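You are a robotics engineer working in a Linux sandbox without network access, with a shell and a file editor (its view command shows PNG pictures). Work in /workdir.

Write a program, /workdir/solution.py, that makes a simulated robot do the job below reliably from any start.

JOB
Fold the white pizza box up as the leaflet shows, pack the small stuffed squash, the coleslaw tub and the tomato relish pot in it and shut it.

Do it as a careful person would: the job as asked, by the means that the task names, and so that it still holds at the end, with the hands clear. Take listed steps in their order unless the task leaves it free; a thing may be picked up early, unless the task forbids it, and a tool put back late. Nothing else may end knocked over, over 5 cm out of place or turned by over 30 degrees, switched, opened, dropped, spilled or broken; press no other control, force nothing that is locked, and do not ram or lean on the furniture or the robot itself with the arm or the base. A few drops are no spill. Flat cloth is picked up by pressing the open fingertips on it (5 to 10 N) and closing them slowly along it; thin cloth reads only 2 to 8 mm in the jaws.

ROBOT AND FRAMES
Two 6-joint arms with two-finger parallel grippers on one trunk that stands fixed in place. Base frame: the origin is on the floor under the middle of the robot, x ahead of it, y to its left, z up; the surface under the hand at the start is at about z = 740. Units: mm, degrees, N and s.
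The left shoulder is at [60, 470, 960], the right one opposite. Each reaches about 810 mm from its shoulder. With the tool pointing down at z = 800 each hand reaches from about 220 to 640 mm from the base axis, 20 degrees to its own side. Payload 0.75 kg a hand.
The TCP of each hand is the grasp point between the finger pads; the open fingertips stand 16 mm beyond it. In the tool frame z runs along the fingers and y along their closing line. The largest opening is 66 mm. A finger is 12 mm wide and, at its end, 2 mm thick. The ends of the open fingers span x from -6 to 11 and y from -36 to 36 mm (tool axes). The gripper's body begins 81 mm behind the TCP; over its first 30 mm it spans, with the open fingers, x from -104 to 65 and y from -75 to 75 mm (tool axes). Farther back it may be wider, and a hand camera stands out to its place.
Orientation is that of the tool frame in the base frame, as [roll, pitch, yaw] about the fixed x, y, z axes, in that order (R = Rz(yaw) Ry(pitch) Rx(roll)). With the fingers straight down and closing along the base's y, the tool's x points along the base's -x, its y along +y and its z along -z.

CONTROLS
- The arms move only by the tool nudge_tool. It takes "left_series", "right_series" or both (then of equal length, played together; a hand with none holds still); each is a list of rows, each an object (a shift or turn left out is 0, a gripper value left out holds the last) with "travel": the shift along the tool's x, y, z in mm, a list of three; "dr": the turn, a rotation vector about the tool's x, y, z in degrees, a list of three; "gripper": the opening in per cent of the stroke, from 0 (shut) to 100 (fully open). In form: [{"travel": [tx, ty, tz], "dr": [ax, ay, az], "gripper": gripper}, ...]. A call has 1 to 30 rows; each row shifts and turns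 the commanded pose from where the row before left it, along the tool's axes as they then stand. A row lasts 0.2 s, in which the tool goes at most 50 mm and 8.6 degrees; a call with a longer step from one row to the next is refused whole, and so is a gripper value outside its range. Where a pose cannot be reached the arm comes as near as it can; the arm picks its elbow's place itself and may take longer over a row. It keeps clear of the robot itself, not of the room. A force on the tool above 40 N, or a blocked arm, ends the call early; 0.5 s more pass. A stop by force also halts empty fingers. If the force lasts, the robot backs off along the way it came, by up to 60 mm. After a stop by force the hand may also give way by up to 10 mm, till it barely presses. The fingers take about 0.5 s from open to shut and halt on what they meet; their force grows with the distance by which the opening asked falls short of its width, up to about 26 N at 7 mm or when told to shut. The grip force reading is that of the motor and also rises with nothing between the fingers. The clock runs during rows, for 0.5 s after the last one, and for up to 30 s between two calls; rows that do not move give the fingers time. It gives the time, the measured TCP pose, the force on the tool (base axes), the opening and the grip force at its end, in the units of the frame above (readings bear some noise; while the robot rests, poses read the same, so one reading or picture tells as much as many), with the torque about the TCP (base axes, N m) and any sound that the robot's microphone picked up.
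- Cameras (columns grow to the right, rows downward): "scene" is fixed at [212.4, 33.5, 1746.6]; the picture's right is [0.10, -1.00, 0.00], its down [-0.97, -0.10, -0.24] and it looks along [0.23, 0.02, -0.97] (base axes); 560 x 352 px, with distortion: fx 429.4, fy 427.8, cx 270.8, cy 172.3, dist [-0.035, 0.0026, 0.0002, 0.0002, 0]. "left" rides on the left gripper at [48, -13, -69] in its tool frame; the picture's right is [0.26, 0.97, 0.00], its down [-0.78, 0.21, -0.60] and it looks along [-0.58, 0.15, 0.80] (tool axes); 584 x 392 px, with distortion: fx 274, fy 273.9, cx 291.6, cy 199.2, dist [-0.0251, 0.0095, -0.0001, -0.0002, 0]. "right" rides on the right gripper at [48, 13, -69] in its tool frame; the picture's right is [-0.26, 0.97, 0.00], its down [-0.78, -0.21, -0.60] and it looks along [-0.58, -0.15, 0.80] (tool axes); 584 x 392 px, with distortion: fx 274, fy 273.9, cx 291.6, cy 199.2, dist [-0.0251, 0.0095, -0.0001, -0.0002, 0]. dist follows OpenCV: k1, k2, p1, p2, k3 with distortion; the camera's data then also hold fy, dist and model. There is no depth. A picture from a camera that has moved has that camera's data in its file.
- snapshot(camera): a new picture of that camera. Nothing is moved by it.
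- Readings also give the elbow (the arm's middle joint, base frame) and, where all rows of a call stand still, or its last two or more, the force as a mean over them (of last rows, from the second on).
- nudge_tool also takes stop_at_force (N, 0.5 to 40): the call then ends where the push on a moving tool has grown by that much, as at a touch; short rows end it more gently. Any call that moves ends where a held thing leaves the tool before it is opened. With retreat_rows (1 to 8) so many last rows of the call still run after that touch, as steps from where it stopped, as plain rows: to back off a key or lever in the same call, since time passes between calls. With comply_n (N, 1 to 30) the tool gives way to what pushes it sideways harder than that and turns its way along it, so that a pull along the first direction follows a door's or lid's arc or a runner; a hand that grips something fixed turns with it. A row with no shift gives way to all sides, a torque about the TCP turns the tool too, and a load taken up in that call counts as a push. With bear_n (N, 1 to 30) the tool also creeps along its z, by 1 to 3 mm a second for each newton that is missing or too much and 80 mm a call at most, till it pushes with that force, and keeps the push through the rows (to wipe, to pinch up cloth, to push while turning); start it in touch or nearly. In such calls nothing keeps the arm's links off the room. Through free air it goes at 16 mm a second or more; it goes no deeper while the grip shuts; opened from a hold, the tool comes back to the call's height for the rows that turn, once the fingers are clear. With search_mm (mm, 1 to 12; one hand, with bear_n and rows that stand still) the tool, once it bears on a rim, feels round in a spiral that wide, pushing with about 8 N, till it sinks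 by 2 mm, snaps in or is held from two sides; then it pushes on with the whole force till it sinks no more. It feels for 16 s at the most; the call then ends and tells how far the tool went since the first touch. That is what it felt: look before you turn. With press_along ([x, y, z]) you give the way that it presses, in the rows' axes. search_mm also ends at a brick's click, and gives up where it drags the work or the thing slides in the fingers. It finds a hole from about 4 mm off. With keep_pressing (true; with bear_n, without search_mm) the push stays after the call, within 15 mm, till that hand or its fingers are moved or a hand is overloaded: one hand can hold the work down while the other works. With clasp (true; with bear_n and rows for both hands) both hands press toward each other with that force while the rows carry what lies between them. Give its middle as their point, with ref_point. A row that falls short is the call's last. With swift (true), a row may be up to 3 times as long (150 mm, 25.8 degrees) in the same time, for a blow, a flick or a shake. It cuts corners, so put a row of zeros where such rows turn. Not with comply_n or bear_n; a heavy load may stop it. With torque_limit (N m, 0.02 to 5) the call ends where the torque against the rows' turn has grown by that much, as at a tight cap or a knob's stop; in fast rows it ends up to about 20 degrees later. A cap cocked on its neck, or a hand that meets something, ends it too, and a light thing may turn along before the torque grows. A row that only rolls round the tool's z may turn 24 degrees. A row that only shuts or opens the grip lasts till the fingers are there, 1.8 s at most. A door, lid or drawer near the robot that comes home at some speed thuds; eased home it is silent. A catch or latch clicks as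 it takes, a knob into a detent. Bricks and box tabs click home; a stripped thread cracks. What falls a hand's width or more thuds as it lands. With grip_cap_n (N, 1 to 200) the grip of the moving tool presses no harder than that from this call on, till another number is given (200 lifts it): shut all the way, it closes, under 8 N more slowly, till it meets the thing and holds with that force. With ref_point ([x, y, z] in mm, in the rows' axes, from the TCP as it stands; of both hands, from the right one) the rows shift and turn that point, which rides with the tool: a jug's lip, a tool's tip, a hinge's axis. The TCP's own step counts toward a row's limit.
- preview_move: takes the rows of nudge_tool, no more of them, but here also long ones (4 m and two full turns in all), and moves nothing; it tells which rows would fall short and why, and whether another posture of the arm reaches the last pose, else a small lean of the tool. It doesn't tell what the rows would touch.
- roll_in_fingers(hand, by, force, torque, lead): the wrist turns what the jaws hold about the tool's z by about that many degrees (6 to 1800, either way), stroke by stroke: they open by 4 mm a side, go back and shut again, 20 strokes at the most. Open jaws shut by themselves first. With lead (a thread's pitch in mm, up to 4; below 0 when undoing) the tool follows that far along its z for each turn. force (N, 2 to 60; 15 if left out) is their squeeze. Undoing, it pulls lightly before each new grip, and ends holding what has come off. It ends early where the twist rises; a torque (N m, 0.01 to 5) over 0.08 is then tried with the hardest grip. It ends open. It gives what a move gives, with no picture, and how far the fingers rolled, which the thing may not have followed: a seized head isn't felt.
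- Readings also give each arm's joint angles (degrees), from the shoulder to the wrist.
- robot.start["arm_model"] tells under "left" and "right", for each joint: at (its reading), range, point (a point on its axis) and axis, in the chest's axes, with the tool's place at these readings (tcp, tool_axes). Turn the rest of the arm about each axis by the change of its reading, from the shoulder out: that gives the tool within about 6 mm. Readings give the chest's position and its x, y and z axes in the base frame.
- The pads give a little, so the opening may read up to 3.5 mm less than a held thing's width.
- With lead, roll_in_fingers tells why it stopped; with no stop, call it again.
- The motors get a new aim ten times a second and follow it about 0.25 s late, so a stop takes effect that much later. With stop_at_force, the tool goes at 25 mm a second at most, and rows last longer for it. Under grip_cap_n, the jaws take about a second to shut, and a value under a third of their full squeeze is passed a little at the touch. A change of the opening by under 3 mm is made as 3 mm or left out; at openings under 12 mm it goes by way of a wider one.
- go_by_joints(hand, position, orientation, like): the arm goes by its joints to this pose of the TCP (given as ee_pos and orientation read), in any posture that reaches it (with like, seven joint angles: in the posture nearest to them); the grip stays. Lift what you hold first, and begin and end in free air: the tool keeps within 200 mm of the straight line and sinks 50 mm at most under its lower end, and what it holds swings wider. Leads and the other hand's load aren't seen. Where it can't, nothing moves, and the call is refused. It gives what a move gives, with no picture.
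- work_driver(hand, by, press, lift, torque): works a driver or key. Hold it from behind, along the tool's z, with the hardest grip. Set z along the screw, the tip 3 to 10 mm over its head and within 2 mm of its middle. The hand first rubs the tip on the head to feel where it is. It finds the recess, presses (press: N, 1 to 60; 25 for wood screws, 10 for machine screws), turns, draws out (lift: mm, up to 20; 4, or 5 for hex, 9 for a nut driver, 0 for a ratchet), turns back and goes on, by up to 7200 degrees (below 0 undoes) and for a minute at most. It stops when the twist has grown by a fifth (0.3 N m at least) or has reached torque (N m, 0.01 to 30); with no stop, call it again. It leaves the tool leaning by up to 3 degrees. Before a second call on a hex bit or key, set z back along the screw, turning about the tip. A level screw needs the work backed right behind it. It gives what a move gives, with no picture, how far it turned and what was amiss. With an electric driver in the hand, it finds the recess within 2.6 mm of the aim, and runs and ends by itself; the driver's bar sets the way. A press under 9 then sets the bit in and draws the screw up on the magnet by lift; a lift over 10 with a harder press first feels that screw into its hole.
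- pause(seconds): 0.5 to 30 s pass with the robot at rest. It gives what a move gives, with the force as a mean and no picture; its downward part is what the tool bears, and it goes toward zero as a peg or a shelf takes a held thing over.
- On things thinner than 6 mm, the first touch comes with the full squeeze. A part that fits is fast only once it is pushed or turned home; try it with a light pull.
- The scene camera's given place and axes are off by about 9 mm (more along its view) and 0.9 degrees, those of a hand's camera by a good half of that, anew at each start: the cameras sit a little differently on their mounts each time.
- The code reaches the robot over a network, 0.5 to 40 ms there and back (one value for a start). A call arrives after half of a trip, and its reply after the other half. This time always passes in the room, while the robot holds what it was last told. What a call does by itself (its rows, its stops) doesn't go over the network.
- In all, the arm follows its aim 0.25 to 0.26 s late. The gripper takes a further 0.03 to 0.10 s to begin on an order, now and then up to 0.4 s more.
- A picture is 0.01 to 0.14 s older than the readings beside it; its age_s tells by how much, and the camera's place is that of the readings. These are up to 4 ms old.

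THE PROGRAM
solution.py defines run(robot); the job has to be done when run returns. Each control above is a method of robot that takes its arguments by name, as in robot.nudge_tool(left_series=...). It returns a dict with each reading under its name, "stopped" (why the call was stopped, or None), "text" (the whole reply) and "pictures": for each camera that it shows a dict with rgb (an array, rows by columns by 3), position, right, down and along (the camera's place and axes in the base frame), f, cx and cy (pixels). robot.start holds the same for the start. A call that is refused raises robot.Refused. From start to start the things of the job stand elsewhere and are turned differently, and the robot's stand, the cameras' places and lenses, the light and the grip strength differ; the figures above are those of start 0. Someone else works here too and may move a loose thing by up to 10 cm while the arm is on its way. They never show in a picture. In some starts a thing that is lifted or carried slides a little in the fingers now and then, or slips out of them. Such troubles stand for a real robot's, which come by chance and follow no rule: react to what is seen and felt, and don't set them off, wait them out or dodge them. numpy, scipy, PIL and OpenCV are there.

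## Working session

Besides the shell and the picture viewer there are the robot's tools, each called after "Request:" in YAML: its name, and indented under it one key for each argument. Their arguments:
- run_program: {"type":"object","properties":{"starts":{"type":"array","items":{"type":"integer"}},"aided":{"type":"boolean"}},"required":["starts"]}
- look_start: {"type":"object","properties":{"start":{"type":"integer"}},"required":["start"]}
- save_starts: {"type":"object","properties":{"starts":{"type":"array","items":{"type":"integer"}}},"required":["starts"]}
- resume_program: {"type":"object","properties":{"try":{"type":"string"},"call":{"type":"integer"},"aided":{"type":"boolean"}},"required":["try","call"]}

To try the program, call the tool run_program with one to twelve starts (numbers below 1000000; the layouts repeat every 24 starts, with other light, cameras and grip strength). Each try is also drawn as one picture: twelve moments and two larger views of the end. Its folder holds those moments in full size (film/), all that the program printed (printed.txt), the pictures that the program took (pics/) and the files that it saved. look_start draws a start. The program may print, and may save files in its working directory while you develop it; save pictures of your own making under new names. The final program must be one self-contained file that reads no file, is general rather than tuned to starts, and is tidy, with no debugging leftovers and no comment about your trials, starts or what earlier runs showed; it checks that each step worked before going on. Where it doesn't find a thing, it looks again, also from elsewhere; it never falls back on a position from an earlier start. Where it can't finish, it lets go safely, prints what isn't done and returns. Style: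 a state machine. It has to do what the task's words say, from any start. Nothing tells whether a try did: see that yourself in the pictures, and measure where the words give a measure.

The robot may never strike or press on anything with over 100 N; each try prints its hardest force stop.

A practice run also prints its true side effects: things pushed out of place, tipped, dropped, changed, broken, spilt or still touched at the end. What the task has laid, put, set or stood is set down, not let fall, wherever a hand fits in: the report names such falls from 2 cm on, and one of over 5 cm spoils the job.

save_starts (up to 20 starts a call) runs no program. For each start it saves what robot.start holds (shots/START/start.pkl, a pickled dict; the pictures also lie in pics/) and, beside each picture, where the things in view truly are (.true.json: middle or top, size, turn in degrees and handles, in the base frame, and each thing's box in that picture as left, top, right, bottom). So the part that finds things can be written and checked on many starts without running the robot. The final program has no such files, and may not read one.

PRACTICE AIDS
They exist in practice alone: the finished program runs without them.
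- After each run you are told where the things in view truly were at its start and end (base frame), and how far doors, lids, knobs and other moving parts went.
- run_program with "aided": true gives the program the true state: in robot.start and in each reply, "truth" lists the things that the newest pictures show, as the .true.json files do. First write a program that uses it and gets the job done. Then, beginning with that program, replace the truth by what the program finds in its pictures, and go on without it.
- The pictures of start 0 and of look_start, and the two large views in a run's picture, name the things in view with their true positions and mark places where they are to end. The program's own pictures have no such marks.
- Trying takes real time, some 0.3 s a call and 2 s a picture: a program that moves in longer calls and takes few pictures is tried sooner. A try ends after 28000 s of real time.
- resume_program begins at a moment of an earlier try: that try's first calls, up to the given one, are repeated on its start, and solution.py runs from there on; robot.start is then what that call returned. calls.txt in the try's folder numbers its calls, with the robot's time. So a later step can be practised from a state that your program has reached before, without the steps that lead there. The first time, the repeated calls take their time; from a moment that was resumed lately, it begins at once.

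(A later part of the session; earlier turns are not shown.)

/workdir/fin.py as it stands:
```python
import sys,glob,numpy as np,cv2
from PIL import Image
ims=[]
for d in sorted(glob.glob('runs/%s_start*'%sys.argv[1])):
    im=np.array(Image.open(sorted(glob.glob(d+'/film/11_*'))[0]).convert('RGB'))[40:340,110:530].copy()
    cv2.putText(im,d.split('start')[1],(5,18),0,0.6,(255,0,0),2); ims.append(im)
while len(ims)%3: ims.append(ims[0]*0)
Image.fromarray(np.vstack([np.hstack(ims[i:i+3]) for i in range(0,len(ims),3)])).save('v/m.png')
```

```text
truly, at the end (base frame, mm): white pizza box middle [358.0, -145.0, 741.0], turned 111.0 degrees; small stuffed squash middle [342.0, -107.0, 761.0], turned 111.0 degrees; white pizza box inside top [357.0, -146.0, 743.0], turned 111.0 degrees; coleslaw tub middle [402.0, -176.0, 762.0], turned 20.0 degrees; tomato relish pot middle [337.0, -199.0, 758.0], turned 11.0 degrees; checked napkin middle [553.0, -704.0, 760.0], its own corners [[645.0, -662.0, 741.0], [606.0, -754.0, 741.0], [567.0, -821.0, 756.0], [454.0, -583.0, 741.0]], 30% lying open; white pizza box left back ear middle [307.0, -244.0, 765.0], turned to 90.3 degrees (shut 90.0, open 0.0); white pizza box left side middle [394.0, -240.0, 766.0], turned to 91.2 degrees (shut 90.0, open 0.0); cherry cheese board middle [490.0, 274.0, 745.0], turned 88.0 degrees; white pizza box back wall middle [277.0, -177.0, 766.0], turned to 89.4 degrees (shut 90.0, open 0.0); white pizza box lid middle [353.0, -147.0, 790.0], turned to 90.8 degrees (shut 90.0, open 0.0)
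truly, parts that move: white pizza box inner wall turns from 90 (shut) to 0 (open) degrees: -0 at the start, -2.9 to 109.2 on the way, 94.9 at the end; white pizza box wall top turns from 90 (shut) to 0 (open) degrees: -0 at the start, -0.1 to 136.5 on the way, 84.3 at the end; white pizza box right side turns from 90 (shut) to 0 (open) degrees: -0 at the start, -0 to 148.1 on the way, 91 at the end; white pizza box front wall turns from 90 (shut) to 0 (open) degrees: -0 at the start, -0.2 to 90.4 on the way, 89.4 at the end; white pizza box back wall turns from 90 (shut) to 0 (open) degrees: -0 at the start, -0.5 to 90.5 on the way, 89.4 at the end; white pizza box left front ear turns from 90 (shut) to 0 (open) degrees: -0 at the start, -24.3 to 123 on the way, 89.6 at the end; white pizza box right front ear turns from 90 (shut) to 0 (open) degrees: -0 at the start, -27.8 to 124.2 on the way, 89.6 at the end; white pizza box right back ear turns from 90 (shut) to 0 (open) degrees: 0 at the start, -27.8 to 172 on the way, 90.1 at the end
The box is folded, packed and shut.

start 177: the program ran to its end; ended at 1036 s after 635 calls; force stops 0; side effects: none; picture: runs/125_start177/film.png
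truly, at the start (base frame, mm): white pizza box middle [440.0, -197.0, 741.0], turned 166.0 degrees; small stuffed squash middle [475.0, 66.0, 768.0], turned -94.0 degrees; white pizza box inside top [439.0, -198.0, 743.0], turned 166.0 degrees; coleslaw tub middle [355.0, 74.0, 769.0], turned -94.0 degrees; tomato relish pot middle [279.0, 79.0, 765.0], turned -94.0 degrees; cherry cheese board middle [400.0, 71.0, 745.0], turned -94.0 degrees; white pizza box right side middle [317.0, -166.0, 741.0], turned to 0.0 degrees (shut 90.0, open 0.0); white pizza box right front ear middle [345.0, -57.0, 741.0], turned to -0.0 degrees (shut 90.0, open 0.0); white pizza box right back ear middle [291.0, -273.0, 741.0], turned to 0.0 degrees (shut 90.0, open 0.0); white pizza box inner wall middle [480.0, -35.0, 741.0], turned to -0.0 degrees (shut 90.0, open 0.0); white pizza box wall top middle [474.0, -62.0, 741.0], turned to -0.0 degrees (shut 90.0, open 0.0); white pizza box back wall middle [413.0, -305.0, 741.0], turned to -0.0 degrees (shut 90.0, open 0.0); white pizza box front wall middle [467.0, -89.0, 741.0], turned to -0.0 degrees (shut 90.0, open 0.0); white pizza box right lid wing middle [273.0, -382.0, 741.0], turned to 0.0 degrees (shut 90.0, open 0.0); white pizza box lid middle [387.0, -407.0, 741.0], turned to 0.0 degrees (shut 90.0, open 0.0); white pizza box left side middle [562.0, -227.0, 741.0], turned to 0.0 degrees (shut 90.0, open 0.0)
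truly, at the end (base frame, mm): white pizza box middle [368.0, -162.0, 741.0], turned 115.0 degrees; small stuffed squash middle [343.0, -127.0, 761.0], turned 116.0 degrees; white pizza box inside top [367.0, -163.0, 743.0], turned 115.0 degrees; coleslaw tub middle [409.0, -191.0, 762.0], turned 49.0 degrees; tomato relish pot middle [347.0, -217.0, 758.0], turned 62.0 degrees; white pizza box left back ear middle [328.0, -263.0, 765.0], turned to 97.9 degrees (shut 90.0, open 0.0); white pizza box left lid wing middle [408.0, -251.0, 771.0], turned to 88.1 degrees (shut 90.0, open 0.0); white pizza box left side middle [411.0, -253.0, 766.0], turned to 91.1 degrees (shut 90.0, open 0.0); white pizza box back wall middle [290.0, -199.0, 766.0], turned to 89.4 degrees (shut 90.0, open 0.0); white pizza box lid middle [363.0, -164.0, 790.0], turned to 91.1 degrees (shut 90.0, open 0.0); pizza box leaflet middle [688.0, -350.0, 873.0], turned -94.0 degrees
truly, parts that move: white pizza box right side turns from 90 (shut) to 0 (open) degrees: 0 at the start, 0 to 146.9 on the way, 90.3 at the end; white pizza box right front ear turns from 90 (shut) to 0 (open) degrees: -0 at the start, -25.1 to 126.2 on the way, 89.7 at the end; white pizza box right back ear turns from 90 (shut) to 0 (open) degrees: 0 at the start, -25.4 to 172 on the way, 97.8 at the end; white pizza box inner wall turns from 90 (shut) to 0 (open) degrees: -0 at the start, -2.7 to 108.1 on the way, 93.5 at the end; white pizza box wall top turns from 90 (shut) to 0 (open) degrees: -0 at the start, -0 to 145 on the way, 85.6 at the end; white pizza box back wall turns from 90 (shut) to 0 (open) degrees: -0 at the start, -1.2 to 90.8 on the way, 89.4 at the end; white pizza box front wall turns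 from 90 (shut) to 0 (open) degrees: -0 at the start, -0.2 to 90.5 on the way, 89.4 at the end; white pizza box right lid wing turns from 90 (shut) to 0 (open) degrees: 0 at the start, 0 to 93 on the way, 87.9 at the end
The box is folded, packed and shut.

start 178: the program ran to its end; ended at 1106 s after 670 calls; force stops 0; side effects: none; picture: runs/125_start178/film.png
truly, at the start (base frame, mm): white pizza box middle [411.0, -145.0, 741.0], turned 175.0 degrees; small stuffed squash middle [485.0, 149.0, 768.0], turned -89.0 degrees; white pizza box inside top [411.0, -147.0, 743.0], turned 175.0 degrees; coleslaw tub middle [365.0, 147.0, 769.0], turned -89.0 degrees; tomato relish pot middle [288.0, 146.0, 765.0], turned -89.0 degrees; cherry cheese board middle [410.0, 148.0, 745.0], turned -89.0 degrees; white pizza box right side middle [286.0, -133.0, 741.0], turned to 0.0 degrees (shut 90.0, open 0.0); white pizza box right front ear middle [296.0, -22.0, 741.0], turned to -0.0 degrees (shut 90.0, open 0.0); white pizza box inner wall middle [427.0, 20.0, 741.0], turned to -0.0 degrees (shut 90.0, open 0.0); white pizza box front wall middle [422.0, -35.0, 741.0], turned to -0.0 degrees (shut 90.0, open 0.0); white pizza box right back ear middle [275.0, -244.0, 741.0], turned to 0.0 degrees (shut 90.0, open 0.0); white pizza box wall top middle [424.0, -7.0, 741.0], turned to -0.0 degrees (shut 90.0, open 0.0); white pizza box back wall middle [401.0, -256.0, 741.0], turned to -0.0 degrees (shut 90.0, open 0.0); white pizza box left side middle [537.0, -157.0, 741.0], turned to 0.0 degrees (shut 90.0, open 0.0); white pizza box left front ear middle [547.0, -45.0, 741.0], turned to -0.0 degrees (shut 90.0, open 0.0); white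 pizza box left back ear middle [526.0, -268.0, 741.0], turned to 0.0 degrees (shut 90.0, open 0.0)
truly, at the end (base frame, mm): white pizza box middle [366.0, -174.0, 741.0], turned 108.0 degrees; small stuffed squash middle [346.0, -135.0, 761.0], turned 107.0 degrees; white pizza box inside top [364.0, -174.0, 743.0], turned 108.0 degrees; coleslaw tub middle [403.0, -205.0, 762.0], turned 155.0 degrees; tomato relish pot middle [335.0, -226.0, 758.0], turned 58.0 degrees; white pizza box left back ear middle [313.0, -269.0, 765.0], turned to 96.2 degrees (shut 90.0, open 0.0); white pizza box left lid wing middle [395.0, -267.0, 769.0], turned to 88.0 degrees (shut 90.0, open 0.0); white pizza box left side middle [398.0, -270.0, 766.0], turned to 91.2 degrees (shut 90.0, open 0.0); checked napkin middle [553.0, -805.0, 760.0], its own corners [[645.0, -762.0, 741.0], [606.0, -854.0, 741.0], [567.0, -921.0, 756.0], [454.0, -683.0, 741.0]], 30% lying open; white pizza box back wall middle [284.0, -201.0, 766.0], turned to 90.1 degrees (shut 90.0, open 0.0); white pizza box lid middle [361.0, -175.0, 788.0], turned to 91.4 degrees (shut 90.0, open 0.0)
truly, parts that move: white pizza box right side turns from 90 (shut) to 0 (open) degrees: 0 at the start, 0 to 143.4 on the way, 90.9 at the end; white pizza box right front ear turns from 90 (shut) to 0 (open) degrees: -0 at the start, -15.9 to 123.5 on the way, 89.6 at the end; white pizza box inner wall turns from 90 (shut) to 0 (open) degrees: -0 at the start, -2.9 to 103.6 on the way, 90.5 at the end; white pizza box front wall turns from 90 (shut) to 0 (open) degrees: -0 at the start, -0.2 to 90.5 on the way, 89.4 at the end; white pizza box right back ear turns from 90 (shut) to 0 (open) degrees: 0 at the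 start, -16.3 to 168.6 on the way, 96.2 at the end; white pizza box wall top turns from 90 (shut) to 0 (open) degrees: -0 at the start, -0.1 to 143.7 on the way, 88.6 at the end; white pizza box back wall turns from 90 (shut) to 0 (open) degrees: -0 at the start, -0.6 to 90.7 on the way, 90.1 at the end; white pizza box left side turns from 90 (shut) to 0 (open) degrees: 0 at the start, 0 to 149.1 on the way, 91.2 at the end
The box is folded, packed and shut.
```

```bash
cd /workdir && cp solution.py sol_125.py && rm -rf src_125 && cp -r src src_125 && python3 fin.py 125 && ls runs/125_start173 && cat runs/125_start173/printed.txt && ls runs/125_start173/pics | wc -l && cat runs/125_start262/printed.txt
```

```text
calls.txt
film
film.png
pics
printed.txt
solution.py
pack: the squash did not stay in the fingers
pack: the squash lay on its side
The box is folded, packed and shut.
264
raise sides: a move fell short
raise sides: a move fell short
raise sides: there is no room to work at the box
raise sides: there is no room to work at the box
The box is folded, packed and shut.
```

View /workdir/v/m.png

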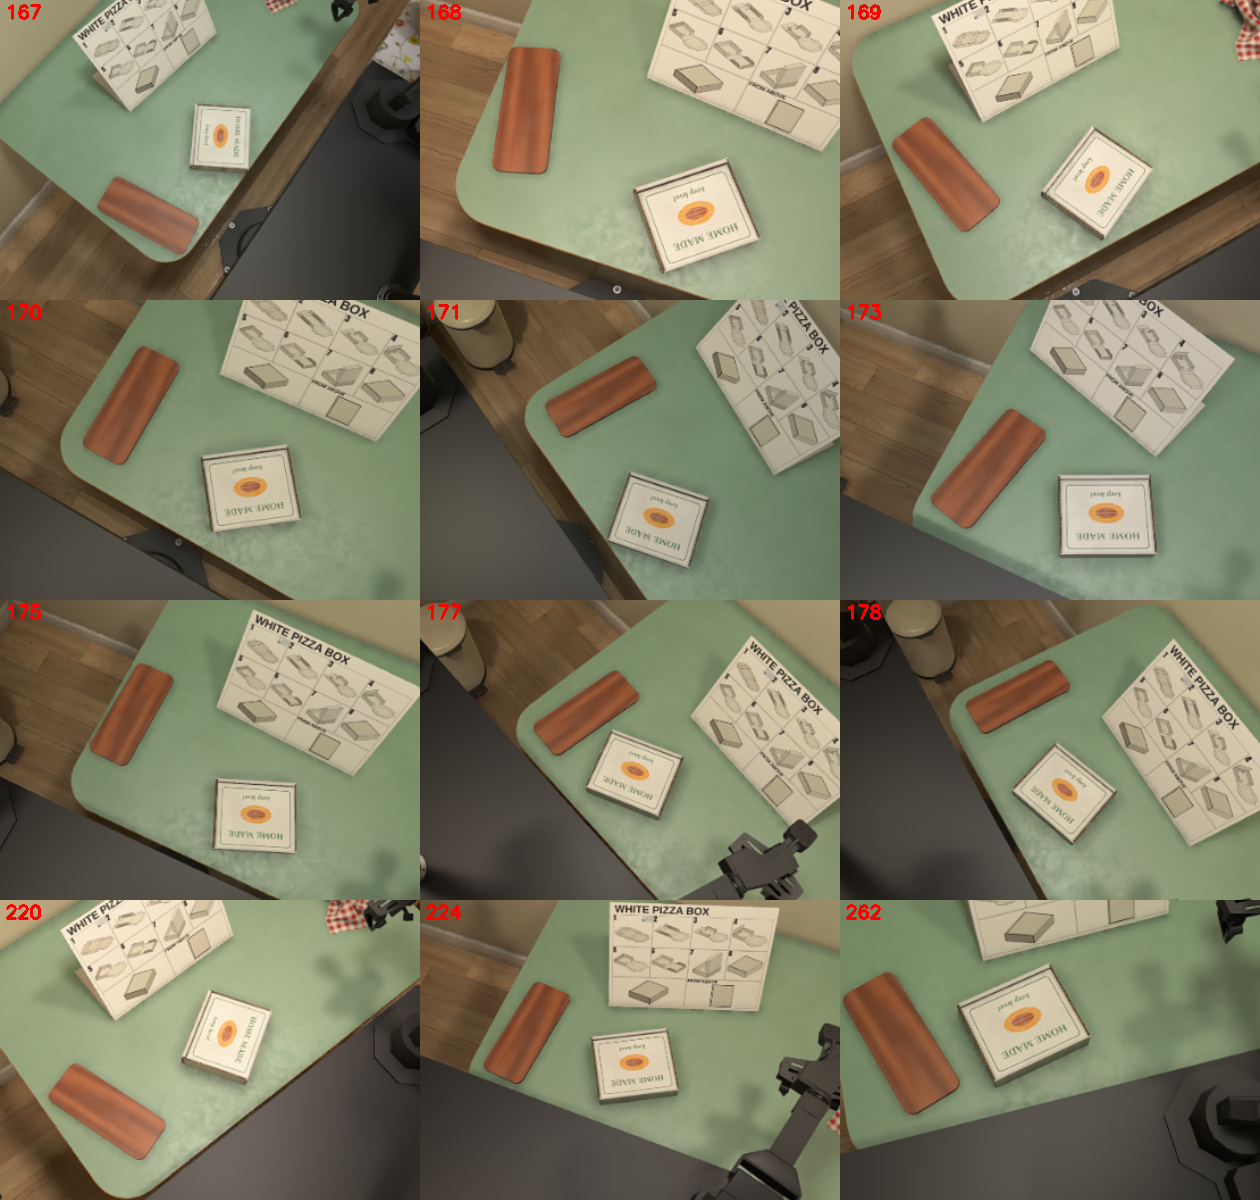

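```bash
cd /workdir && head -c 1500 runs/125_start262/calls.txt; echo; grep -n -i "stop\|short\|force" runs/125_start262/calls.txt | head -20; ls runs/125_start262/pics | head -80 | tr '\n' ' '
```

```text
1 4.2 s nudge_tool
2 4.2 s snapshot
3 8.0 s nudge_tool
4 8.0 s snapshot
5 10.8 s nudge_tool
6 10.8 s snapshot
7 14.8 s nudge_tool
8 14.8 s snapshot
9 20.2 s nudge_tool
10 20.2 s snapshot
11 23.8 s nudge_tool
12 23.8 s snapshot
13 30.0 s nudge_tool
14 30.1 s snapshot
15 32.6 s nudge_tool
16 32.7 s snapshot
17 37.2 s nudge_tool
18 37.2 s snapshot
19 38.5 s nudge_tool
20 39.3 s nudge_tool
21 40.6 s nudge_tool
22 41.5 s nudge_tool
23 41.6 s snapshot
24 42.6 s nudge_tool
25 43.7 s nudge_tool
26 45.5 s nudge_tool
27 47.1 s nudge_tool
28 48.5 s nudge_tool
29 51.8 s nudge_tool
30 53.4 s nudge_tool
31 55.6 s nudge_tool
32 55.6 s snapshot
33 60.1 s nudge_tool
34 60.1 s snapshot
35 61.5 s nudge_tool
36 62.6 s nudge_tool
37 63.6 s nudge_tool
38 65.3 s nudge_tool
39 65.3 s snapshot
40 69.7 s nudge_tool
41 69.7 s snapshot
42 70.9 s nudge_tool
43 72.2 s nudge_tool
44 73.2 s nudge_tool
45 73.2 s snapshot
46 74.0 s nudge_tool
47 75.2 s nudge_tool
48 76.8 s nudge_tool
49 83.0 s nudge_tool
50 84.6 s nudge_tool
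51 86.7 s nudge_tool
52 88.8 s nudge_tool
53 88.9 s snapshot
54 90.6 s nudge_tool
55 90.7 s snapshot
56 92.0 s nudge_tool
57 93.3 s nudge_tool
58 93.4 s snapshot
59 94.5 s nudge_tool
60 95.6 s nudge_tool
61 97.0 s nudge_tool
62 98.1 s nudge_tool
63 99.5 s nudge_tool
64 101.0 s nudge_tool
65 103.2 s nudge_tool
66 105.3 s nudge_tool
67 105.3 s snapshot
68 107.2 s nudge_tool
69 107.3 s snapshot
70 108.6 s nudge_tool
71 109.9 s nudge_tool
72 110.0 s snapshot
73 111.1 s nudge_tool
74 113.4 s n
000_left.json 000_left.png 000_right.json 000_right.png 000_scene.json 000_scene.png 002_scene.json 002_scene.png 004_right.json 004_right.png 007_right.json 007_right.png 009_right.json 009_right.png 012_right.json 012_right.png 014_right.json 014_right.png 017_right.json 017_right.png 019_scene.json 019_scene.png 021_right.json 021_right.png 027_right.json 027_right.png 038_right.json 038_right.png 041_right.json 041_right.png 047_right.json 047_right.png 049_right.json 049_right.png 054_right.json 054_right.png 065_right.json 065_right.png 067_right.json 067_right.png 070_right.json 070_right.png 081_right.json 081_right.png 084_right.json 084_right.png 087_right.json 087_right.png 098_right.json 098_right.png 101_right.json 101_right.png 106_right.json 106_right.png 109_right.json 109_right.png 114_right.json 114_right.png 117_right.json 117_right.png 124_right.json 124_right.png 133_right.json 133_right.png 138_right.json 138_right.png 140_right.json 140_right.png 146_right.json 146_right.png 148_right.json 148_right.png 154_right.json 154_right.png 156_right.json 156_right.png 161_right.json 161_right.png 165_right.json 165_right.png 
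```

View /workdir/runs/125_start262/film.png

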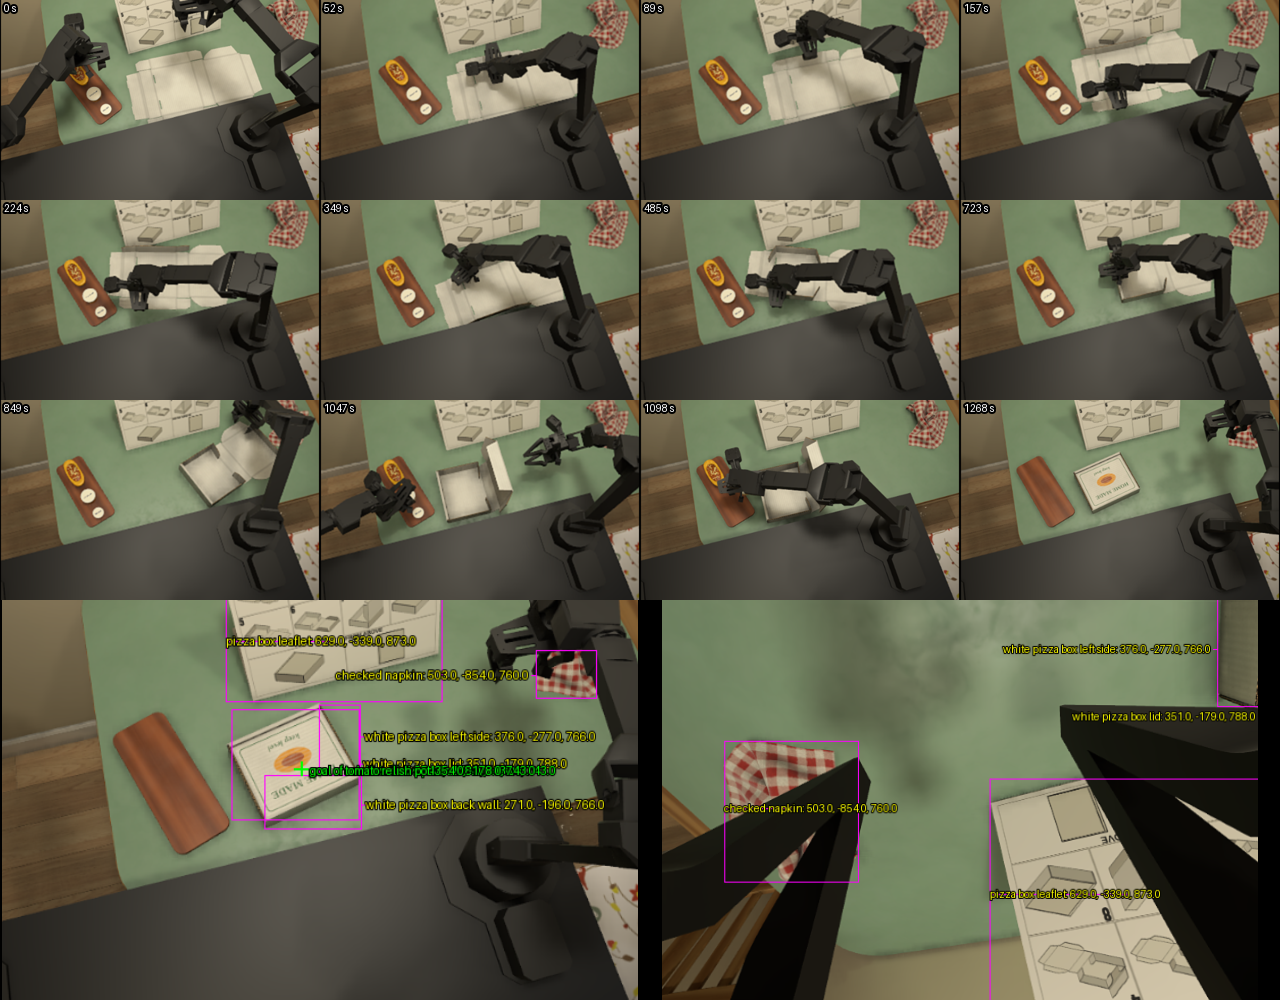

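```bash
cd /workdir && ls runs/125_start173/pics/*.png | sed 's/.*\///' | tail -48 | tr '\n' ' '; sed -n '/^class Pack/,/^class Fetch/p' src/i_pack.py
```

```text
450_right.png 455_right.png 464_right.png 466_right.png 471_right.png 481_right.png 483_right.png 489_right.png 498_right.png 500_right.png 506_right.png 515_right.png 517_right.png 524_right.png 527_left.png 529_left.png 531_left.png 533_left.png 535_left.png 537_left.png 539_left.png 543_right.png 553_right.png 567_left.png 569_left.png 571_scene.png 573_right.png 579_scene.png 586_right.png 592_right.png 595_left.png 601_scene.png 607_left.png 616_scene.png 618_left.png 625_scene.png 627_left.png 633_scene.png 639_scene.png 642_right.png 648_right.png 650_right.png 652_left.png 680_right.png 682_right.png 684_right.png 686_right.png 694_right.png class Pack(Pick):
    """Carry a food level just over the walls and set it down in its place."""

    def __init__(self, item, pick, packed, place, room):
        super().__init__(item, pick)
        self.packed, self.place, self.room = packed, place, room
        self.keys = {pick.side: [place.way(packed, up=up) for up in (self.CARRY, 0)]}

    @classmethod
    def options(cls, work, item):
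        obstacles = np.vstack([outline_of(work.box, 1), *(other.body() for other in work.packed.values())])
        packed, options = item.food.beside(work.packed), []
        for pick, room in cls.grips(work, item):
            for heading in (90, -90) if item.food.oblong else range(-170, 181, 20):
                place = pick._replace(heading=heading)
                ways = [place.way(packed, *off) for off in ((0, 0), (0, 30), (30, cls.CARRY))]
                if min(gap(way, obstacles) for way in ways) > cls.least_gap(work) + 1:
                    options.append(cls(item, pick, packed, place, room))
        return options

    def spin(self, yaw):
        return wrap(self.place.heading + yaw - self.pick.heading)

    def margin(self, work, places):
        start, end = self.pick.way(self.item, up=self.CARRY), self.keys[self.side][0]
        shares = vec(0, .33, .67, 1)
        tcps = start.tcp() + shares[:, None] * (places.at([end.tcp()]) - start.tcp())
        axes = about(2, shares * self.spin(places.yaws)[:, None]) @ start.axes
        return np.minimum(np.minimum(super().margin(work, places), work.hands[self.side].spare(tcps, axes)), self.room)

    def over(self, box, share):
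        """A waypoint on the way from where the food stood to its place."""
        start, end = self.item.seated(TABLE + CARD), box.at(*self.packed.foot)
        return self.pick._replace(heading=self.pick.heading + share * self.spin(box.yaw)).way(
            start._replace(foot=start.foot + share * (end - start.foot)), up=self.CARRY)

    def carry_out(self, work):
        hand, food, aimed = work.hands[self.side], self.item.food, work.box
        self.aim(work, hand)
        self.take(work, hand)
        self.carry(work, hand, [self.over(aimed, share) for share in (0, .2, .4)], step=20)
        if work.moved_meanwhile() and self.margin(work, Places.of(work.box))[0] < 0:
            self.carry(work, hand, [self.over(aimed, .2), self.over(aimed, 0), self.pick.way(self.item, up=14)], step=15)
            self.set_down(work, hand, self.pick.way(self.item))
            raise Setback("the box was not where it had been")
        there = self.place.way(self.packed).placed(work.box)
        self.carry(work, hand, [*(self.over(work.box, share) for share in (.6, .8, 1)), there.shifted(Z * 14)], step=15)
        self.set_down(work, hand, there)
        work.packed[food] = self.packed
        work.vacated.append(work.items.pop(food).foot)
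        work.glide(hand, work.placed([self.place.way(self.packed, *off) for off in ((0, 30), (30, self.CARRY))]), step=20)
```

```bash
cd /workdir && python3 - <<'EOF'
from PIL import Image, ImageDraw
names="553_right 567_left 569_left 571_scene 573_right 579_scene 586_right 592_right 595_left 601_scene 607_left 616_scene".split()
W,H=420,282
m=Image.new('RGB',(W*3,H*4))
for i,n in enumerate(names):
    im=Image.open(f'runs/125_start173/pics/{n}.png').convert('RGB').resize((W,H))
    ImageDraw.Draw(im).text((4,4),n,fill=(255,0,0))
    m.paste(im,((i%3)*W,(i//3)*H))
m.save('v/m2.png')
EOF
sed -n '/^class Pick/,/^class Pack/p' src/i_pack.py
```

```text
class Pick(Step):
    """Take a food from above."""
    CARRY = 62

    def __init__(self, item, pick):
        self.item, self.pick, self.side = item, pick, pick.side

    @staticmethod
    def least_gap(work):
        """The gap to keep between the hand and other things; it is given up if there is no way otherwise."""
        return np.clip(8 - 3 * work.setbacks, -4, 5)

    @classmethod
    def grips(cls, work, item):
        """For each hand and lean, the best way to take a food where it stands, and the room it leaves."""
        others = np.vstack([work.box.centre + outline_of(work.box, 2) @ work.box.axes.T,
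                            *(other.body() for other in work.items.values() if other.food != item.food)])
        rolls = (0, 9, -9, 18, -18) if item.food.oblong else (0,)
        for (side, hand), tilt, roll in itertools.product(work.hands.items(), (0, 14, 21, 27, 38), rolls):
            bearing = atand(*(item.foot - SHOULDER[side])[1::-1])
            headings = item.heading + vec(0, 180) if item.food.oblong else bearing + vec(0, 20, -20, 45, -45, 75, -75)
            rooms = []
            for grip in (Grip(side, heading, tilt, roll) for heading in headings):
                ways = [grip.lookout(item), grip.way(item), grip.way(item, up=cls.CARRY)]
                room = min(work.room.leeway(hand, ways, Places(NOWHERE[None], vec(0)), low=False)[0], AMPLE - grip.awkwardness())
                if room > 5 and gap(ways[1], others) > cls.least_gap(work):
                    rooms.append((grip, room))
            if rooms:
                yield max(rooms, key=lambda pair: pair[1])

    def aim(self, work, hand):
        """Look at the food from just above, and correct the grip."""
        food = self.item.food
        work.travel(hand, self.pick.lookout(self.item), self.CARRY + 30 if hand is work.left else work.ceiling())
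        seen = work.spot(hand, self.item)
        if not seen:
            work.doubt(self.item)
            raise Setback(f"the {food.name} is not where it was")
        if seen.roll:
            self.roll_back(work, hand, seen)
            raise Setback(f"the {food.name} lay on its side")
        spin = (seen.heading - self.item.heading + 90) % 180 - 90 if food.oblong else 0
        if norm((seen.foot - self.item.foot)[:2]) > 20 or abs(spin) > 10:
            raise Setback(f"the {food.name} is not quite where it was")
        self.item, self.pick = seen, self.pick._replace(heading=self.pick.heading + spin)

    def roll_back(self, work, hand, item):
        """With shut fingers, push a food that lies on a flank by its upper rim, so that it drops upright."""
        face, axes = about(2, item.heading) @ Y * -np.sign(item.roll), self.pick.way(item).axes
        ways = [Way(item.foot + face * out + Z * up, axes, 0) for out, up in ((28, 80), (28, 40), (-22, 40), (-22, 80))]
        work.lose(item.food)
        work.home_in(hand, ways[:1], grip_cap_n=200)
        work.glide(hand, ways[1:], step=8)

    def take(self, work, hand):
        """Close on the food gently."""
        food, grasp = self.item.food, self.pick.way(self.item)
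        work.home_in(hand, [self.pick.way(self.item, 36)])
        work.glide(hand, [grasp], step=12)
        work.move(hand, [grasp._replace(grip=0)] * 9, grip_cap_n=food.squeeze)
        if abs(hand.opening - food.width + 2) > 6:
            raise Setback(f"the {food.name} is not between the fingers")

    def carry(self, work, hand, ways, **options):
        width = hand.opening
        if not work.move(hand, [way._replace(width=width, grip=0) for way in ways], free=True, **options) or hand.opening < width - 6:
            work.lose(self.item.food)
            raise Setback(f"the {self.item.food.name} did not stay in the fingers")

    def set_down(self, work, hand, way):
        """Lower the food to where the hand stands at this waypoint, and let go of it."""
        self.carry(work, hand, [way.shifted(Z * up) for up in (7, 1)], step=5)
        work.move(hand, [way.shifted(Z)] * 3)


class Fetch(Pick):
    """Move a food that no hand can pack from where it stands to where the packed ones stood."""

    @classmethod
    def option(cls, work, item):
        astray = work.vacated and norm((np.mean(work.vacated, 0) - item.foot)[:2]) > 40
        grips = list(cls.grips(work, item)) if astray else []
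        return grips and cls(item, max(grips, key=lambda pair: pair[1] - .5 * abs(pair[0].roll))[0])

    def carry_out(self, work):
        hand = work.hands[self.side]
        self.aim(work, hand)
        self.take(work, hand)
        shift = (np.mean(work.vacated, 0) - self.item.foot) * [1, 1, 0]
        if self.item.food.oblong:
            along = about(2, self.item.heading) @ X
            shift = along * np.clip(shift @ along, -135, 135)
        moved = self.item._replace(foot=self.item.foot + shift)
        self.carry(work, hand, [self.pick.way(item, up=16) for item in (self.item, moved)], step=15)
        self.set_down(work, hand, self.pick.way(moved))
        work.items[moved.food] = moved
        work.glide(hand, [self.pick.way(moved, *off) for off in ((0, 30), (30, self.CARRY))], step=20)


class Pack(Pick):
```

View /workdir/v/m2.png

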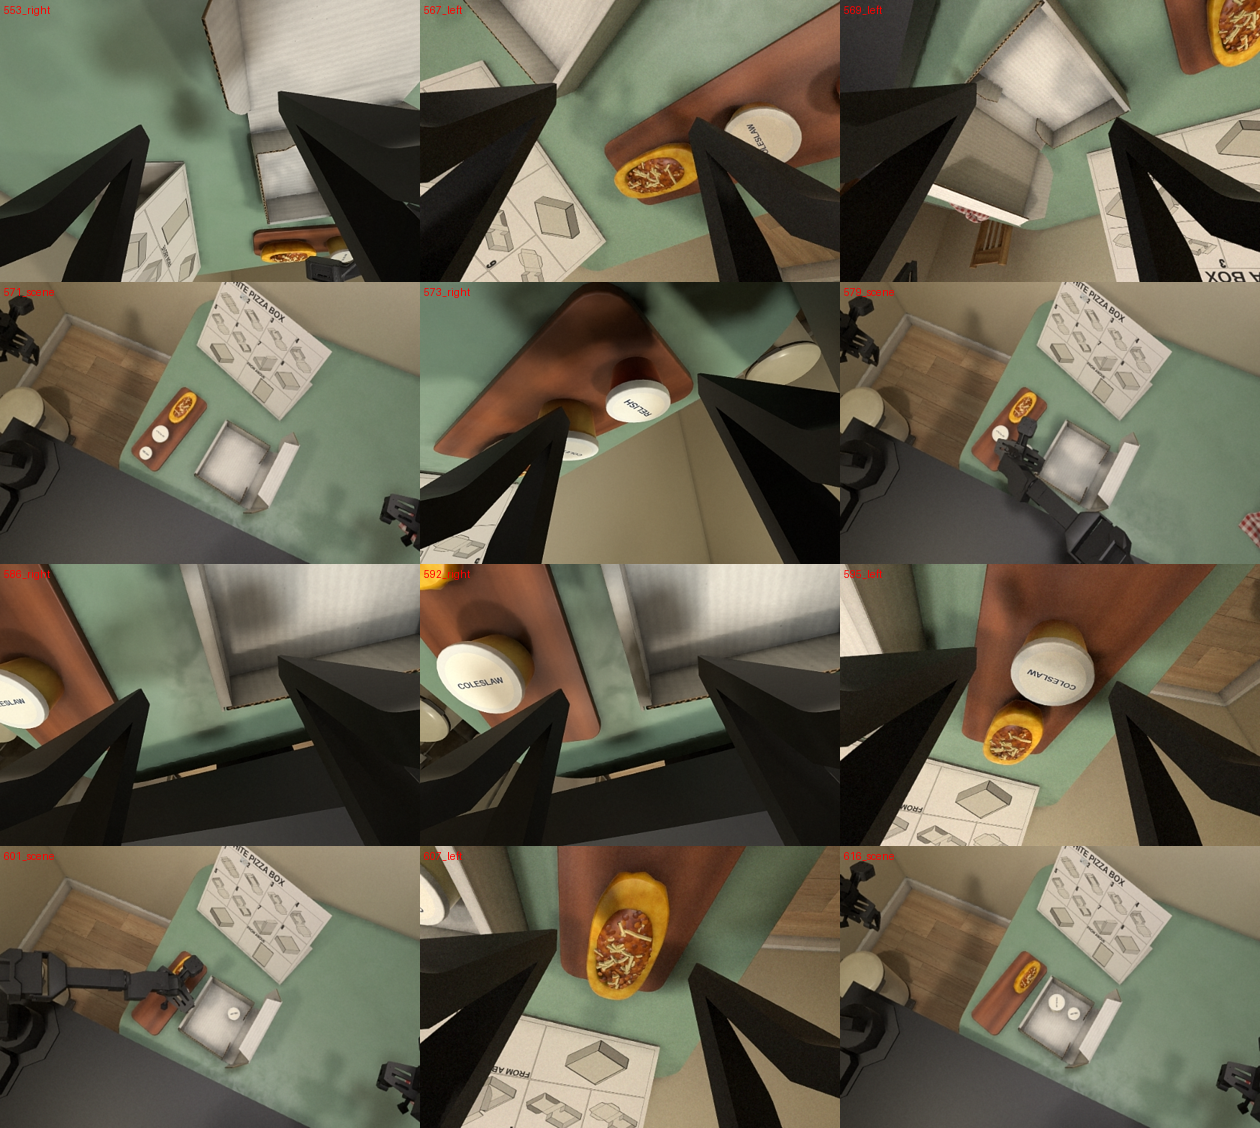

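```bash
cd /workdir && python3 - <<'EOF'
from PIL import Image, ImageDraw
names="618_left 625_scene 627_left 633_scene 639_scene 642_right".split()
W,H=420,282
m=Image.new('RGB',(W*3,H*2))
for i,n in enumerate(names):
    im=Image.open(f'runs/125_start173/pics/{n}.png').convert('RGB').resize((W,H))
    ImageDraw.Draw(im).text((4,4),n,fill=(255,0,0))
    m.paste(im,((i%3)*W,(i//3)*H))
m.save('v/m2.png')
EOF
sed -n 560,600p runs/125_start173/calls.txt | tr '\n' ';'; sed -n 1,60p src/i_pack.py
```

```text
560 925.2 s nudge_tool;561 927.1 s nudge_tool;562 930.0 s nudge_tool;563 933.6 s nudge_tool;564 933.6 s snapshot;565 937.8 s nudge_tool;566 937.8 s snapshot;567 939.7 s nudge_tool;568 940.5 s nudge_tool;569 941.4 s nudge_tool;570 945.3 s nudge_tool;571 948.7 s nudge_tool;572 952.3 s nudge_tool;573 952.3 s snapshot;574 956.1 s nudge_tool;575 956.1 s snapshot;576 957.2 s nudge_tool;577 957.9 s nudge_tool;578 959.0 s nudge_tool;579 961.4 s nudge_tool;580 963.7 s nudge_tool;581 963.7 s snapshot;582 969.0 s nudge_tool;583 970.3 s nudge_tool;584 971.7 s nudge_tool;585 973.4 s nudge_tool;586 978.3 s nudge_tool;587 978.3 s snapshot;588 985.7 s nudge_tool;589 986.5 s nudge_tool;590 986.5 s snapshot;591 988.0 s nudge_tool;592 988.8 s nudge_tool;593 989.9 s nudge_tool;594 993.0 s nudge_tool;595 995.5 s nudge_tool;596 995.5 s snapshot;597 1000.1 s nudge_tool;598 1000.1 s snapshot;599 1006.1 s nudge_tool;600 1006.1 s snapshot;

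# ---------------------------------------------------------------- packing

class Food(NamedTuple):
    name: str
    width: float
    length: float
    height: float
    spots: tuple  # its place in the box, and the one that it takes if the other round food is at the back
    likely: float  # the least score of a sighting
    squeeze: float  # in N: the thin pots are held under their lids, the squash by its firm rind

    @property
    def oblong(self):
        return self.length > self.width

    def beside(self, packed):
        """The food in its place beside those that are packed, in the box's frame."""
        second = any(not item.food.oblong and item.foot[1] < 0 for item in packed.values())
        return Item(self, vec(*self.spots[-second], CARD), 90)


FOODS = [Food("relish pot", 42, 42, 30, ((42, -42), (42, 34)), .73, 7),
         Food("coleslaw tub", 56, 56, 38, ((42, -36), (42, 24)), .73, 7),
         Food("squash", 55, 123, 37, ((-44, -7),), .62, 12)]


class Item(NamedTuple):
    """A food where it stands: the middle of its foot, the heading of its length, and its roll if it lies on a flank."""
    food: Food
    foot: np.ndarray
    heading: float = 0
    score: float = 0
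    roll: float = 0

    def body(self):
        """Points round its top."""
        rim = Spotter.ROUND * vec(self.food.length, self.food.width, 0) / 2
        return self.foot + Z * self.food.height + rim @ about(2, self.heading).T

    def seated(self, level):
        return self._replace(foot=vec(*self.foot[:2], level))


class Spotter:
    """Finds a food by its rim: a pale lid on something darker, or yellow flesh on something less yellow."""

    ROUND = np.column_stack([cosd(np.arange(0, 360, 9)), sind(np.arange(0, 360, 9)), np.zeros(40)])
    # By how much a side faces the camera, how far below the top its silhouette runs.
    RIM, BELLY = ((-.1, .2), (0, 6)), ((.05, .4), (7.5, 17))
    # The oblong food's rings: their size, and their height above its middle.
    SKIN, STUFFING = ((1, 11), (.93, -2), (.7, -13), (.4, -18)), ((.7, 12), (.4, 17))
    POWER = .16

    def __init__(self, view, food):
        self.view, self.food = view, food
        red, green, blue = cv2.split(view.colour)
        pale = (blue > .78 * red) & (view.green < .9) & (blue > 40)
        yellow = (np.minimum(green, .8 * red) - blue) / (red + green + blue + 15)
```

View /workdir/v/m2.png

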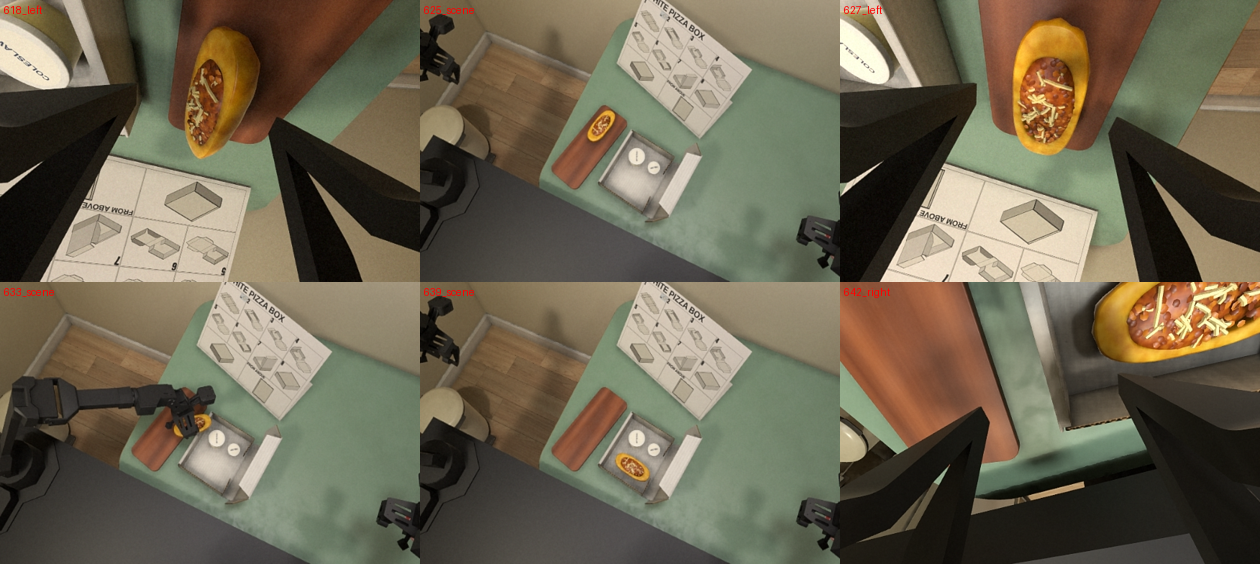

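Request:
run_program:
  starts: [198,179,180,205,182,183,184,209,186,187,188,189]

```text
start 198: the program ran to its end; ended at 1021 s after 637 calls; force stops 1, the hardest at 40 N; side effects: none; picture: runs/126_start198/film.png
truly, at the start (base frame, mm): white pizza box middle [410.0, -210.0, 741.0], turned -177.0 degrees; small stuffed squash middle [480.0, 126.0, 768.0], turned -86.0 degrees; white pizza box inside top [410.0, -211.0, 743.0], turned -177.0 degrees; coleslaw tub middle [361.0, 117.0, 769.0], turned -86.0 degrees; tomato relish pot middle [284.0, 111.0, 765.0], turned -86.0 degrees; cherry cheese board middle [406.0, 120.0, 745.0], turned -86.0 degrees; white pizza box right front ear middle [278.0, -105.0, 741.0], turned to -0.0 degrees (shut 90.0, open 0.0); white pizza box right side middle [284.0, -217.0, 741.0], turned to 0.0 degrees (shut 90.0, open 0.0); white pizza box front wall middle [404.0, -99.0, 741.0], turned to -0.0 degrees (shut 90.0, open 0.0); white pizza box inner wall middle [400.0, -44.0, 741.0], turned to -0.0 degrees (shut 90.0, open 0.0); white pizza box wall top middle [402.0, -71.0, 741.0], turned to -0.0 degrees (shut 90.0, open 0.0); white pizza box right back ear middle [290.0, -327.0, 741.0], turned to 0.0 degrees (shut 90.0, open 0.0); white pizza box back wall middle [416.0, -321.0, 741.0], turned to -0.0 degrees (shut 90.0, open 0.0); white pizza box left front ear middle [529.0, -90.0, 741.0], turned to -0.0 degrees (shut 90.0, open 0.0); white pizza box left side middle [536.0, -203.0, 741.0], turned to 0.0 degrees (shut 90.0, open 0.0)
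truly, at the end (base frame, mm): white pizza box middle [376.0, -153.0, 741.0], turned 117.0 degrees; small stuffed squash middle [343.0, -119.0, 761.0], turned 117.0 degrees; white pizza box inside top [374.0, -154.0, 743.0], turned 117.0 degrees; coleslaw tub middle [418.0, -180.0, 762.0], turned 58.0 degrees; tomato relish pot middle [360.0, -207.0, 758.0], turned 71.0 degrees; white pizza box left back ear middle [337.0, -256.0, 765.0], turned to 94.9 degrees (shut 90.0, open 0.0); white pizza box left lid wing middle [418.0, -241.0, 770.0], turned to 88.0 degrees (shut 90.0, open 0.0); white pizza box left side middle [422.0, -243.0, 766.0], turned to 91.0 degrees (shut 90.0, open 0.0); white pizza box back wall middle [298.0, -193.0, 766.0], turned to 89.2 degrees (shut 90.0, open 0.0); checked napkin middle [553.0, -804.0, 760.0], its own corners [[645.0, -762.0, 741.0], [606.0, -854.0, 741.0], [567.0, -921.0, 756.0], [454.0, -683.0, 741.0]], 30% lying open; white pizza box lid middle [370.0, -156.0, 789.0], turned to 92.0 degrees (shut 90.0, open 0.0)
truly, parts that move: white pizza box right front ear turns from 90 (shut) to 0 (open) degrees: -0 at the start, -24.9 to 124.1 on the way, 89.6 at the end; white pizza box right side turns from 90 (shut) to 0 (open) degrees: 0 at the start, 0 to 146.8 on the way, 90.5 at the end; white pizza box front wall turns from 90 (shut) to 0 (open) degrees: -0 at the start, -0.2 to 90.5 on the way, 89.4 at the end; white pizza box inner wall turns from 90 (shut) to 0 (open) degrees: -0 at the start, -2.3 to 108.6 on the way, 92.1 at the end; white pizza box wall top turns from 90 (shut) to 0 (open) degrees: -0 at the start, -0 to 131.9 on the way, 87 at the end; white pizza box right back ear turns from 90 (shut) to 0 (open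) degrees: 0 at the start, -25.3 to 172 on the way, 95.5 at the end; white pizza box back wall turns from 90 (shut) to 0 (open) degrees: -0 at the start, -0.5 to 90.7 on the way, 89.2 at the end; white pizza box left front ear turns from 90 (shut) to 0 (open) degrees: -0 at the start, -31.5 to 124.1 on the way, 89.6 at the end
The box is folded, packed and shut.

start 179: the program ran to its end; ended at 1048 s after 666 calls; force stops 0; side effects: none; picture: runs/126_start179/film.png
truly, at the start (base frame, mm): white pizza box middle [427.0, -154.0, 741.0], turned 176.0 degrees; small stuffed squash middle [672.0, 142.0, 768.0], turned -87.0 degrees; white pizza box inside top [426.0, -156.0, 743.0], turned 176.0 degrees; coleslaw tub middle [552.0, 136.0, 769.0], turned -87.0 degrees; tomato relish pot middle [475.0, 132.0, 765.0], turned -87.0 degrees; white pizza box right side middle [301.0, -145.0, 741.0], turned to 0.0 degrees (shut 90.0, open 0.0); white pizza box right back ear middle [293.0, -255.0, 741.0], turned to 0.0 degrees (shut 90.0, open 0.0); white pizza box back wall middle [418.0, -265.0, 741.0], turned to -0.0 degrees (shut 90.0, open 0.0); white pizza box right front ear middle [309.0, -33.0, 741.0], turned to -0.0 degrees (shut 90.0, open 0.0); white pizza box front wall middle [435.0, -43.0, 741.0], turned to -0.0 degrees (shut 90.0, open 0.0); white pizza box right lid wing middle [294.0, -365.0, 741.0], turned to 0.0 degrees (shut 90.0, open 0.0); white pizza box wall top middle [437.0, -15.0, 741.0], turned to -0.0 degrees (shut 90.0, open 0.0); white pizza box lid middle [410.0, -371.0, 741.0], turned to 0.0 degrees (shut 90.0, open 0.0); white pizza box inner wall middle [439.0, 12.0, 741.0], turned to -0.0 degrees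 (shut 90.0, open 0.0); white pizza box left side middle [552.0, -164.0, 741.0], turned to 0.0 degrees (shut 90.0, open 0.0); white pizza box left back ear middle [544.0, -274.0, 741.0], turned to 0.0 degrees (shut 90.0, open 0.0)
truly, at the end (base frame, mm): white pizza box middle [386.0, -114.0, 741.0], turned 126.0 degrees; small stuffed squash middle [352.0, -81.0, 761.0], turned 127.0 degrees; white pizza box inside top [385.0, -115.0, 743.0], turned 126.0 degrees; coleslaw tub middle [426.0, -133.0, 762.0], turned 166.0 degrees; tomato relish pot middle [375.0, -173.0, 758.0], turned 144.0 degrees; white pizza box left back ear middle [364.0, -221.0, 766.0], turned to 95.4 degrees (shut 90.0, open 0.0); white pizza box left side middle [445.0, -196.0, 766.0], turned to 90.9 degrees (shut 90.0, open 0.0); white pizza box back wall middle [316.0, -165.0, 766.0], turned to 90.1 degrees (shut 90.0, open 0.0)
truly, parts that move: white pizza box right side turns from 90 (shut) to 0 (open) degrees: 0 at the start, 0 to 145.4 on the way, 89.5 at the end; white pizza box right back ear turns from 90 (shut) to 0 (open) degrees: 0 at the start, -21.3 to 168.1 on the way, 94.7 at the end; white pizza box back wall turns from 90 (shut) to 0 (open) degrees: -0 at the start, -1.2 to 90.7 on the way, 90.1 at the end; white pizza box right front ear turns from 90 (shut) to 0 (open) degrees: -0 at the start, -21 to 127 on the way, 89.6 at the end; white pizza box front wall turns from 90 (shut) to 0 (open) degrees: -0 at the start, -0.2 to 91.5 on the way, 89.4 at the end; white pizza box right lid wing turns from 90 (shut) to 0 (open) degrees: 0 at the start, 0 to 93.1 on the way, 87.8 at the end; white pizza box wall top turns from 90 (shut) to 0 (open) degrees: -0 at the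 start, -0.1 to 129.7 on the way, 85.4 at the end; white pizza box lid turns from 90 (shut) to 0 (open) degrees: 0 at the start, -0.5 to 91.8 on the way, 91.8 at the end
The box is folded, packed and shut.

start 180: the program ran to its end; ended at 1049 s after 650 calls; force stops 2, the hardest at 40 N; side effects: none; picture: runs/126_start180/film.png
truly, at the start (base frame, mm): white pizza box middle [422.0, -164.0, 741.0], turned -180.0 degrees; small stuffed squash middle [593.0, 152.0, 768.0], turned -86.0 degrees; white pizza box inside top [422.0, -165.0, 743.0], turned -180.0 degrees; coleslaw tub middle [473.0, 145.0, 769.0], turned -86.0 degrees; tomato relish pot middle [396.0, 140.0, 765.0], turned -86.0 degrees; white pizza box right side middle [296.0, -164.0, 741.0], turned to -0.0 degrees (shut 90.0, open 0.0); white pizza box back wall middle [422.0, -275.0, 741.0], turned to -0.0 degrees (shut 90.0, open 0.0); white pizza box front wall middle [422.0, -53.0, 741.0], turned to -0.0 degrees (shut 90.0, open 0.0); white pizza box right back ear middle [296.0, -275.0, 741.0], turned to 0.0 degrees (shut 90.0, open 0.0); white pizza box right front ear middle [296.0, -52.0, 741.0], turned to -0.0 degrees (shut 90.0, open 0.0); white pizza box wall top middle [421.0, -25.0, 741.0], turned to -0.0 degrees (shut 90.0, open 0.0); white pizza box left side middle [548.0, -163.0, 741.0], turned to 0.0 degrees (shut 90.0, open 0.0); white pizza box inner wall middle [421.0, 3.0, 741.0], turned to -0.0 degrees (shut 90.0, open 0.0); white pizza box left back ear middle [548.0, -274.0, 741.0], turned to 0.0 degrees (shut 90.0, open 0.0); white pizza box left front ear middle [548.0, -51.0, 741.0], turned to -0.0 degrees (shut 90.0, open 0.0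); white pizza box lid middle [422.0, -381.0, 741.0], turned to 0.0 degrees (shut 90.0, open 0.0)
truly, at the end (base frame, mm): white pizza box middle [428.0, -126.0, 741.0], turned 122.0 degrees; small stuffed squash middle [398.0, -95.0, 761.0], turned 123.0 degrees; white pizza box inside top [427.0, -127.0, 743.0], turned 122.0 degrees; coleslaw tub middle [473.0, -146.0, 762.0], turned 164.0 degrees; tomato relish pot middle [419.0, -185.0, 758.0], turned 83.0 degrees; white pizza box left back ear middle [396.0, -232.0, 765.0], turned to 90.1 degrees (shut 90.0, open 0.0); white pizza box left side middle [481.0, -212.0, 766.0], turned to 91.1 degrees (shut 90.0, open 0.0)
truly, parts that move: white pizza box right side turns from 90 (shut) to 0 (open) degrees: -0 at the start, -0 to 144.7 on the way, 90.4 at the end; white pizza box back wall turns from 90 (shut) to 0 (open) degrees: -0 at the start, -1 to 90.5 on the way, 89.8 at the end; white pizza box front wall turns from 90 (shut) to 0 (open) degrees: -0 at the start, -0.2 to 90.5 on the way, 89.4 at the end; white pizza box right back ear turns from 90 (shut) to 0 (open) degrees: 0 at the start, -19.4 to 172 on the way, 90 at the end; white pizza box right front ear turns from 90 (shut) to 0 (open) degrees: -0 at the start, -19.1 to 120 on the way, 89.6 at the end; white pizza box wall top turns from 90 (shut) to 0 (open) degrees: -0 at the start, -0.1 to 145.1 on the way, 92.4 at the end; white pizza box left side turns from 90 (shut) to 0 (open) degrees: 0 at the start, 0 to 150.5 on the way, 91.1 at the end; white pizza box inner wall turns from 90 (shut) to 0 (open) degrees: -0 at the start, -2.5 to 107.1 on the way, 86.8 at the end
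The box is folded, packed and shut.

start 205: the program ran to its end; ended at 1038 s after 637 calls; force stops 1, the hardest at 40 N; side effects: none; picture: runs/126_start205/film.png
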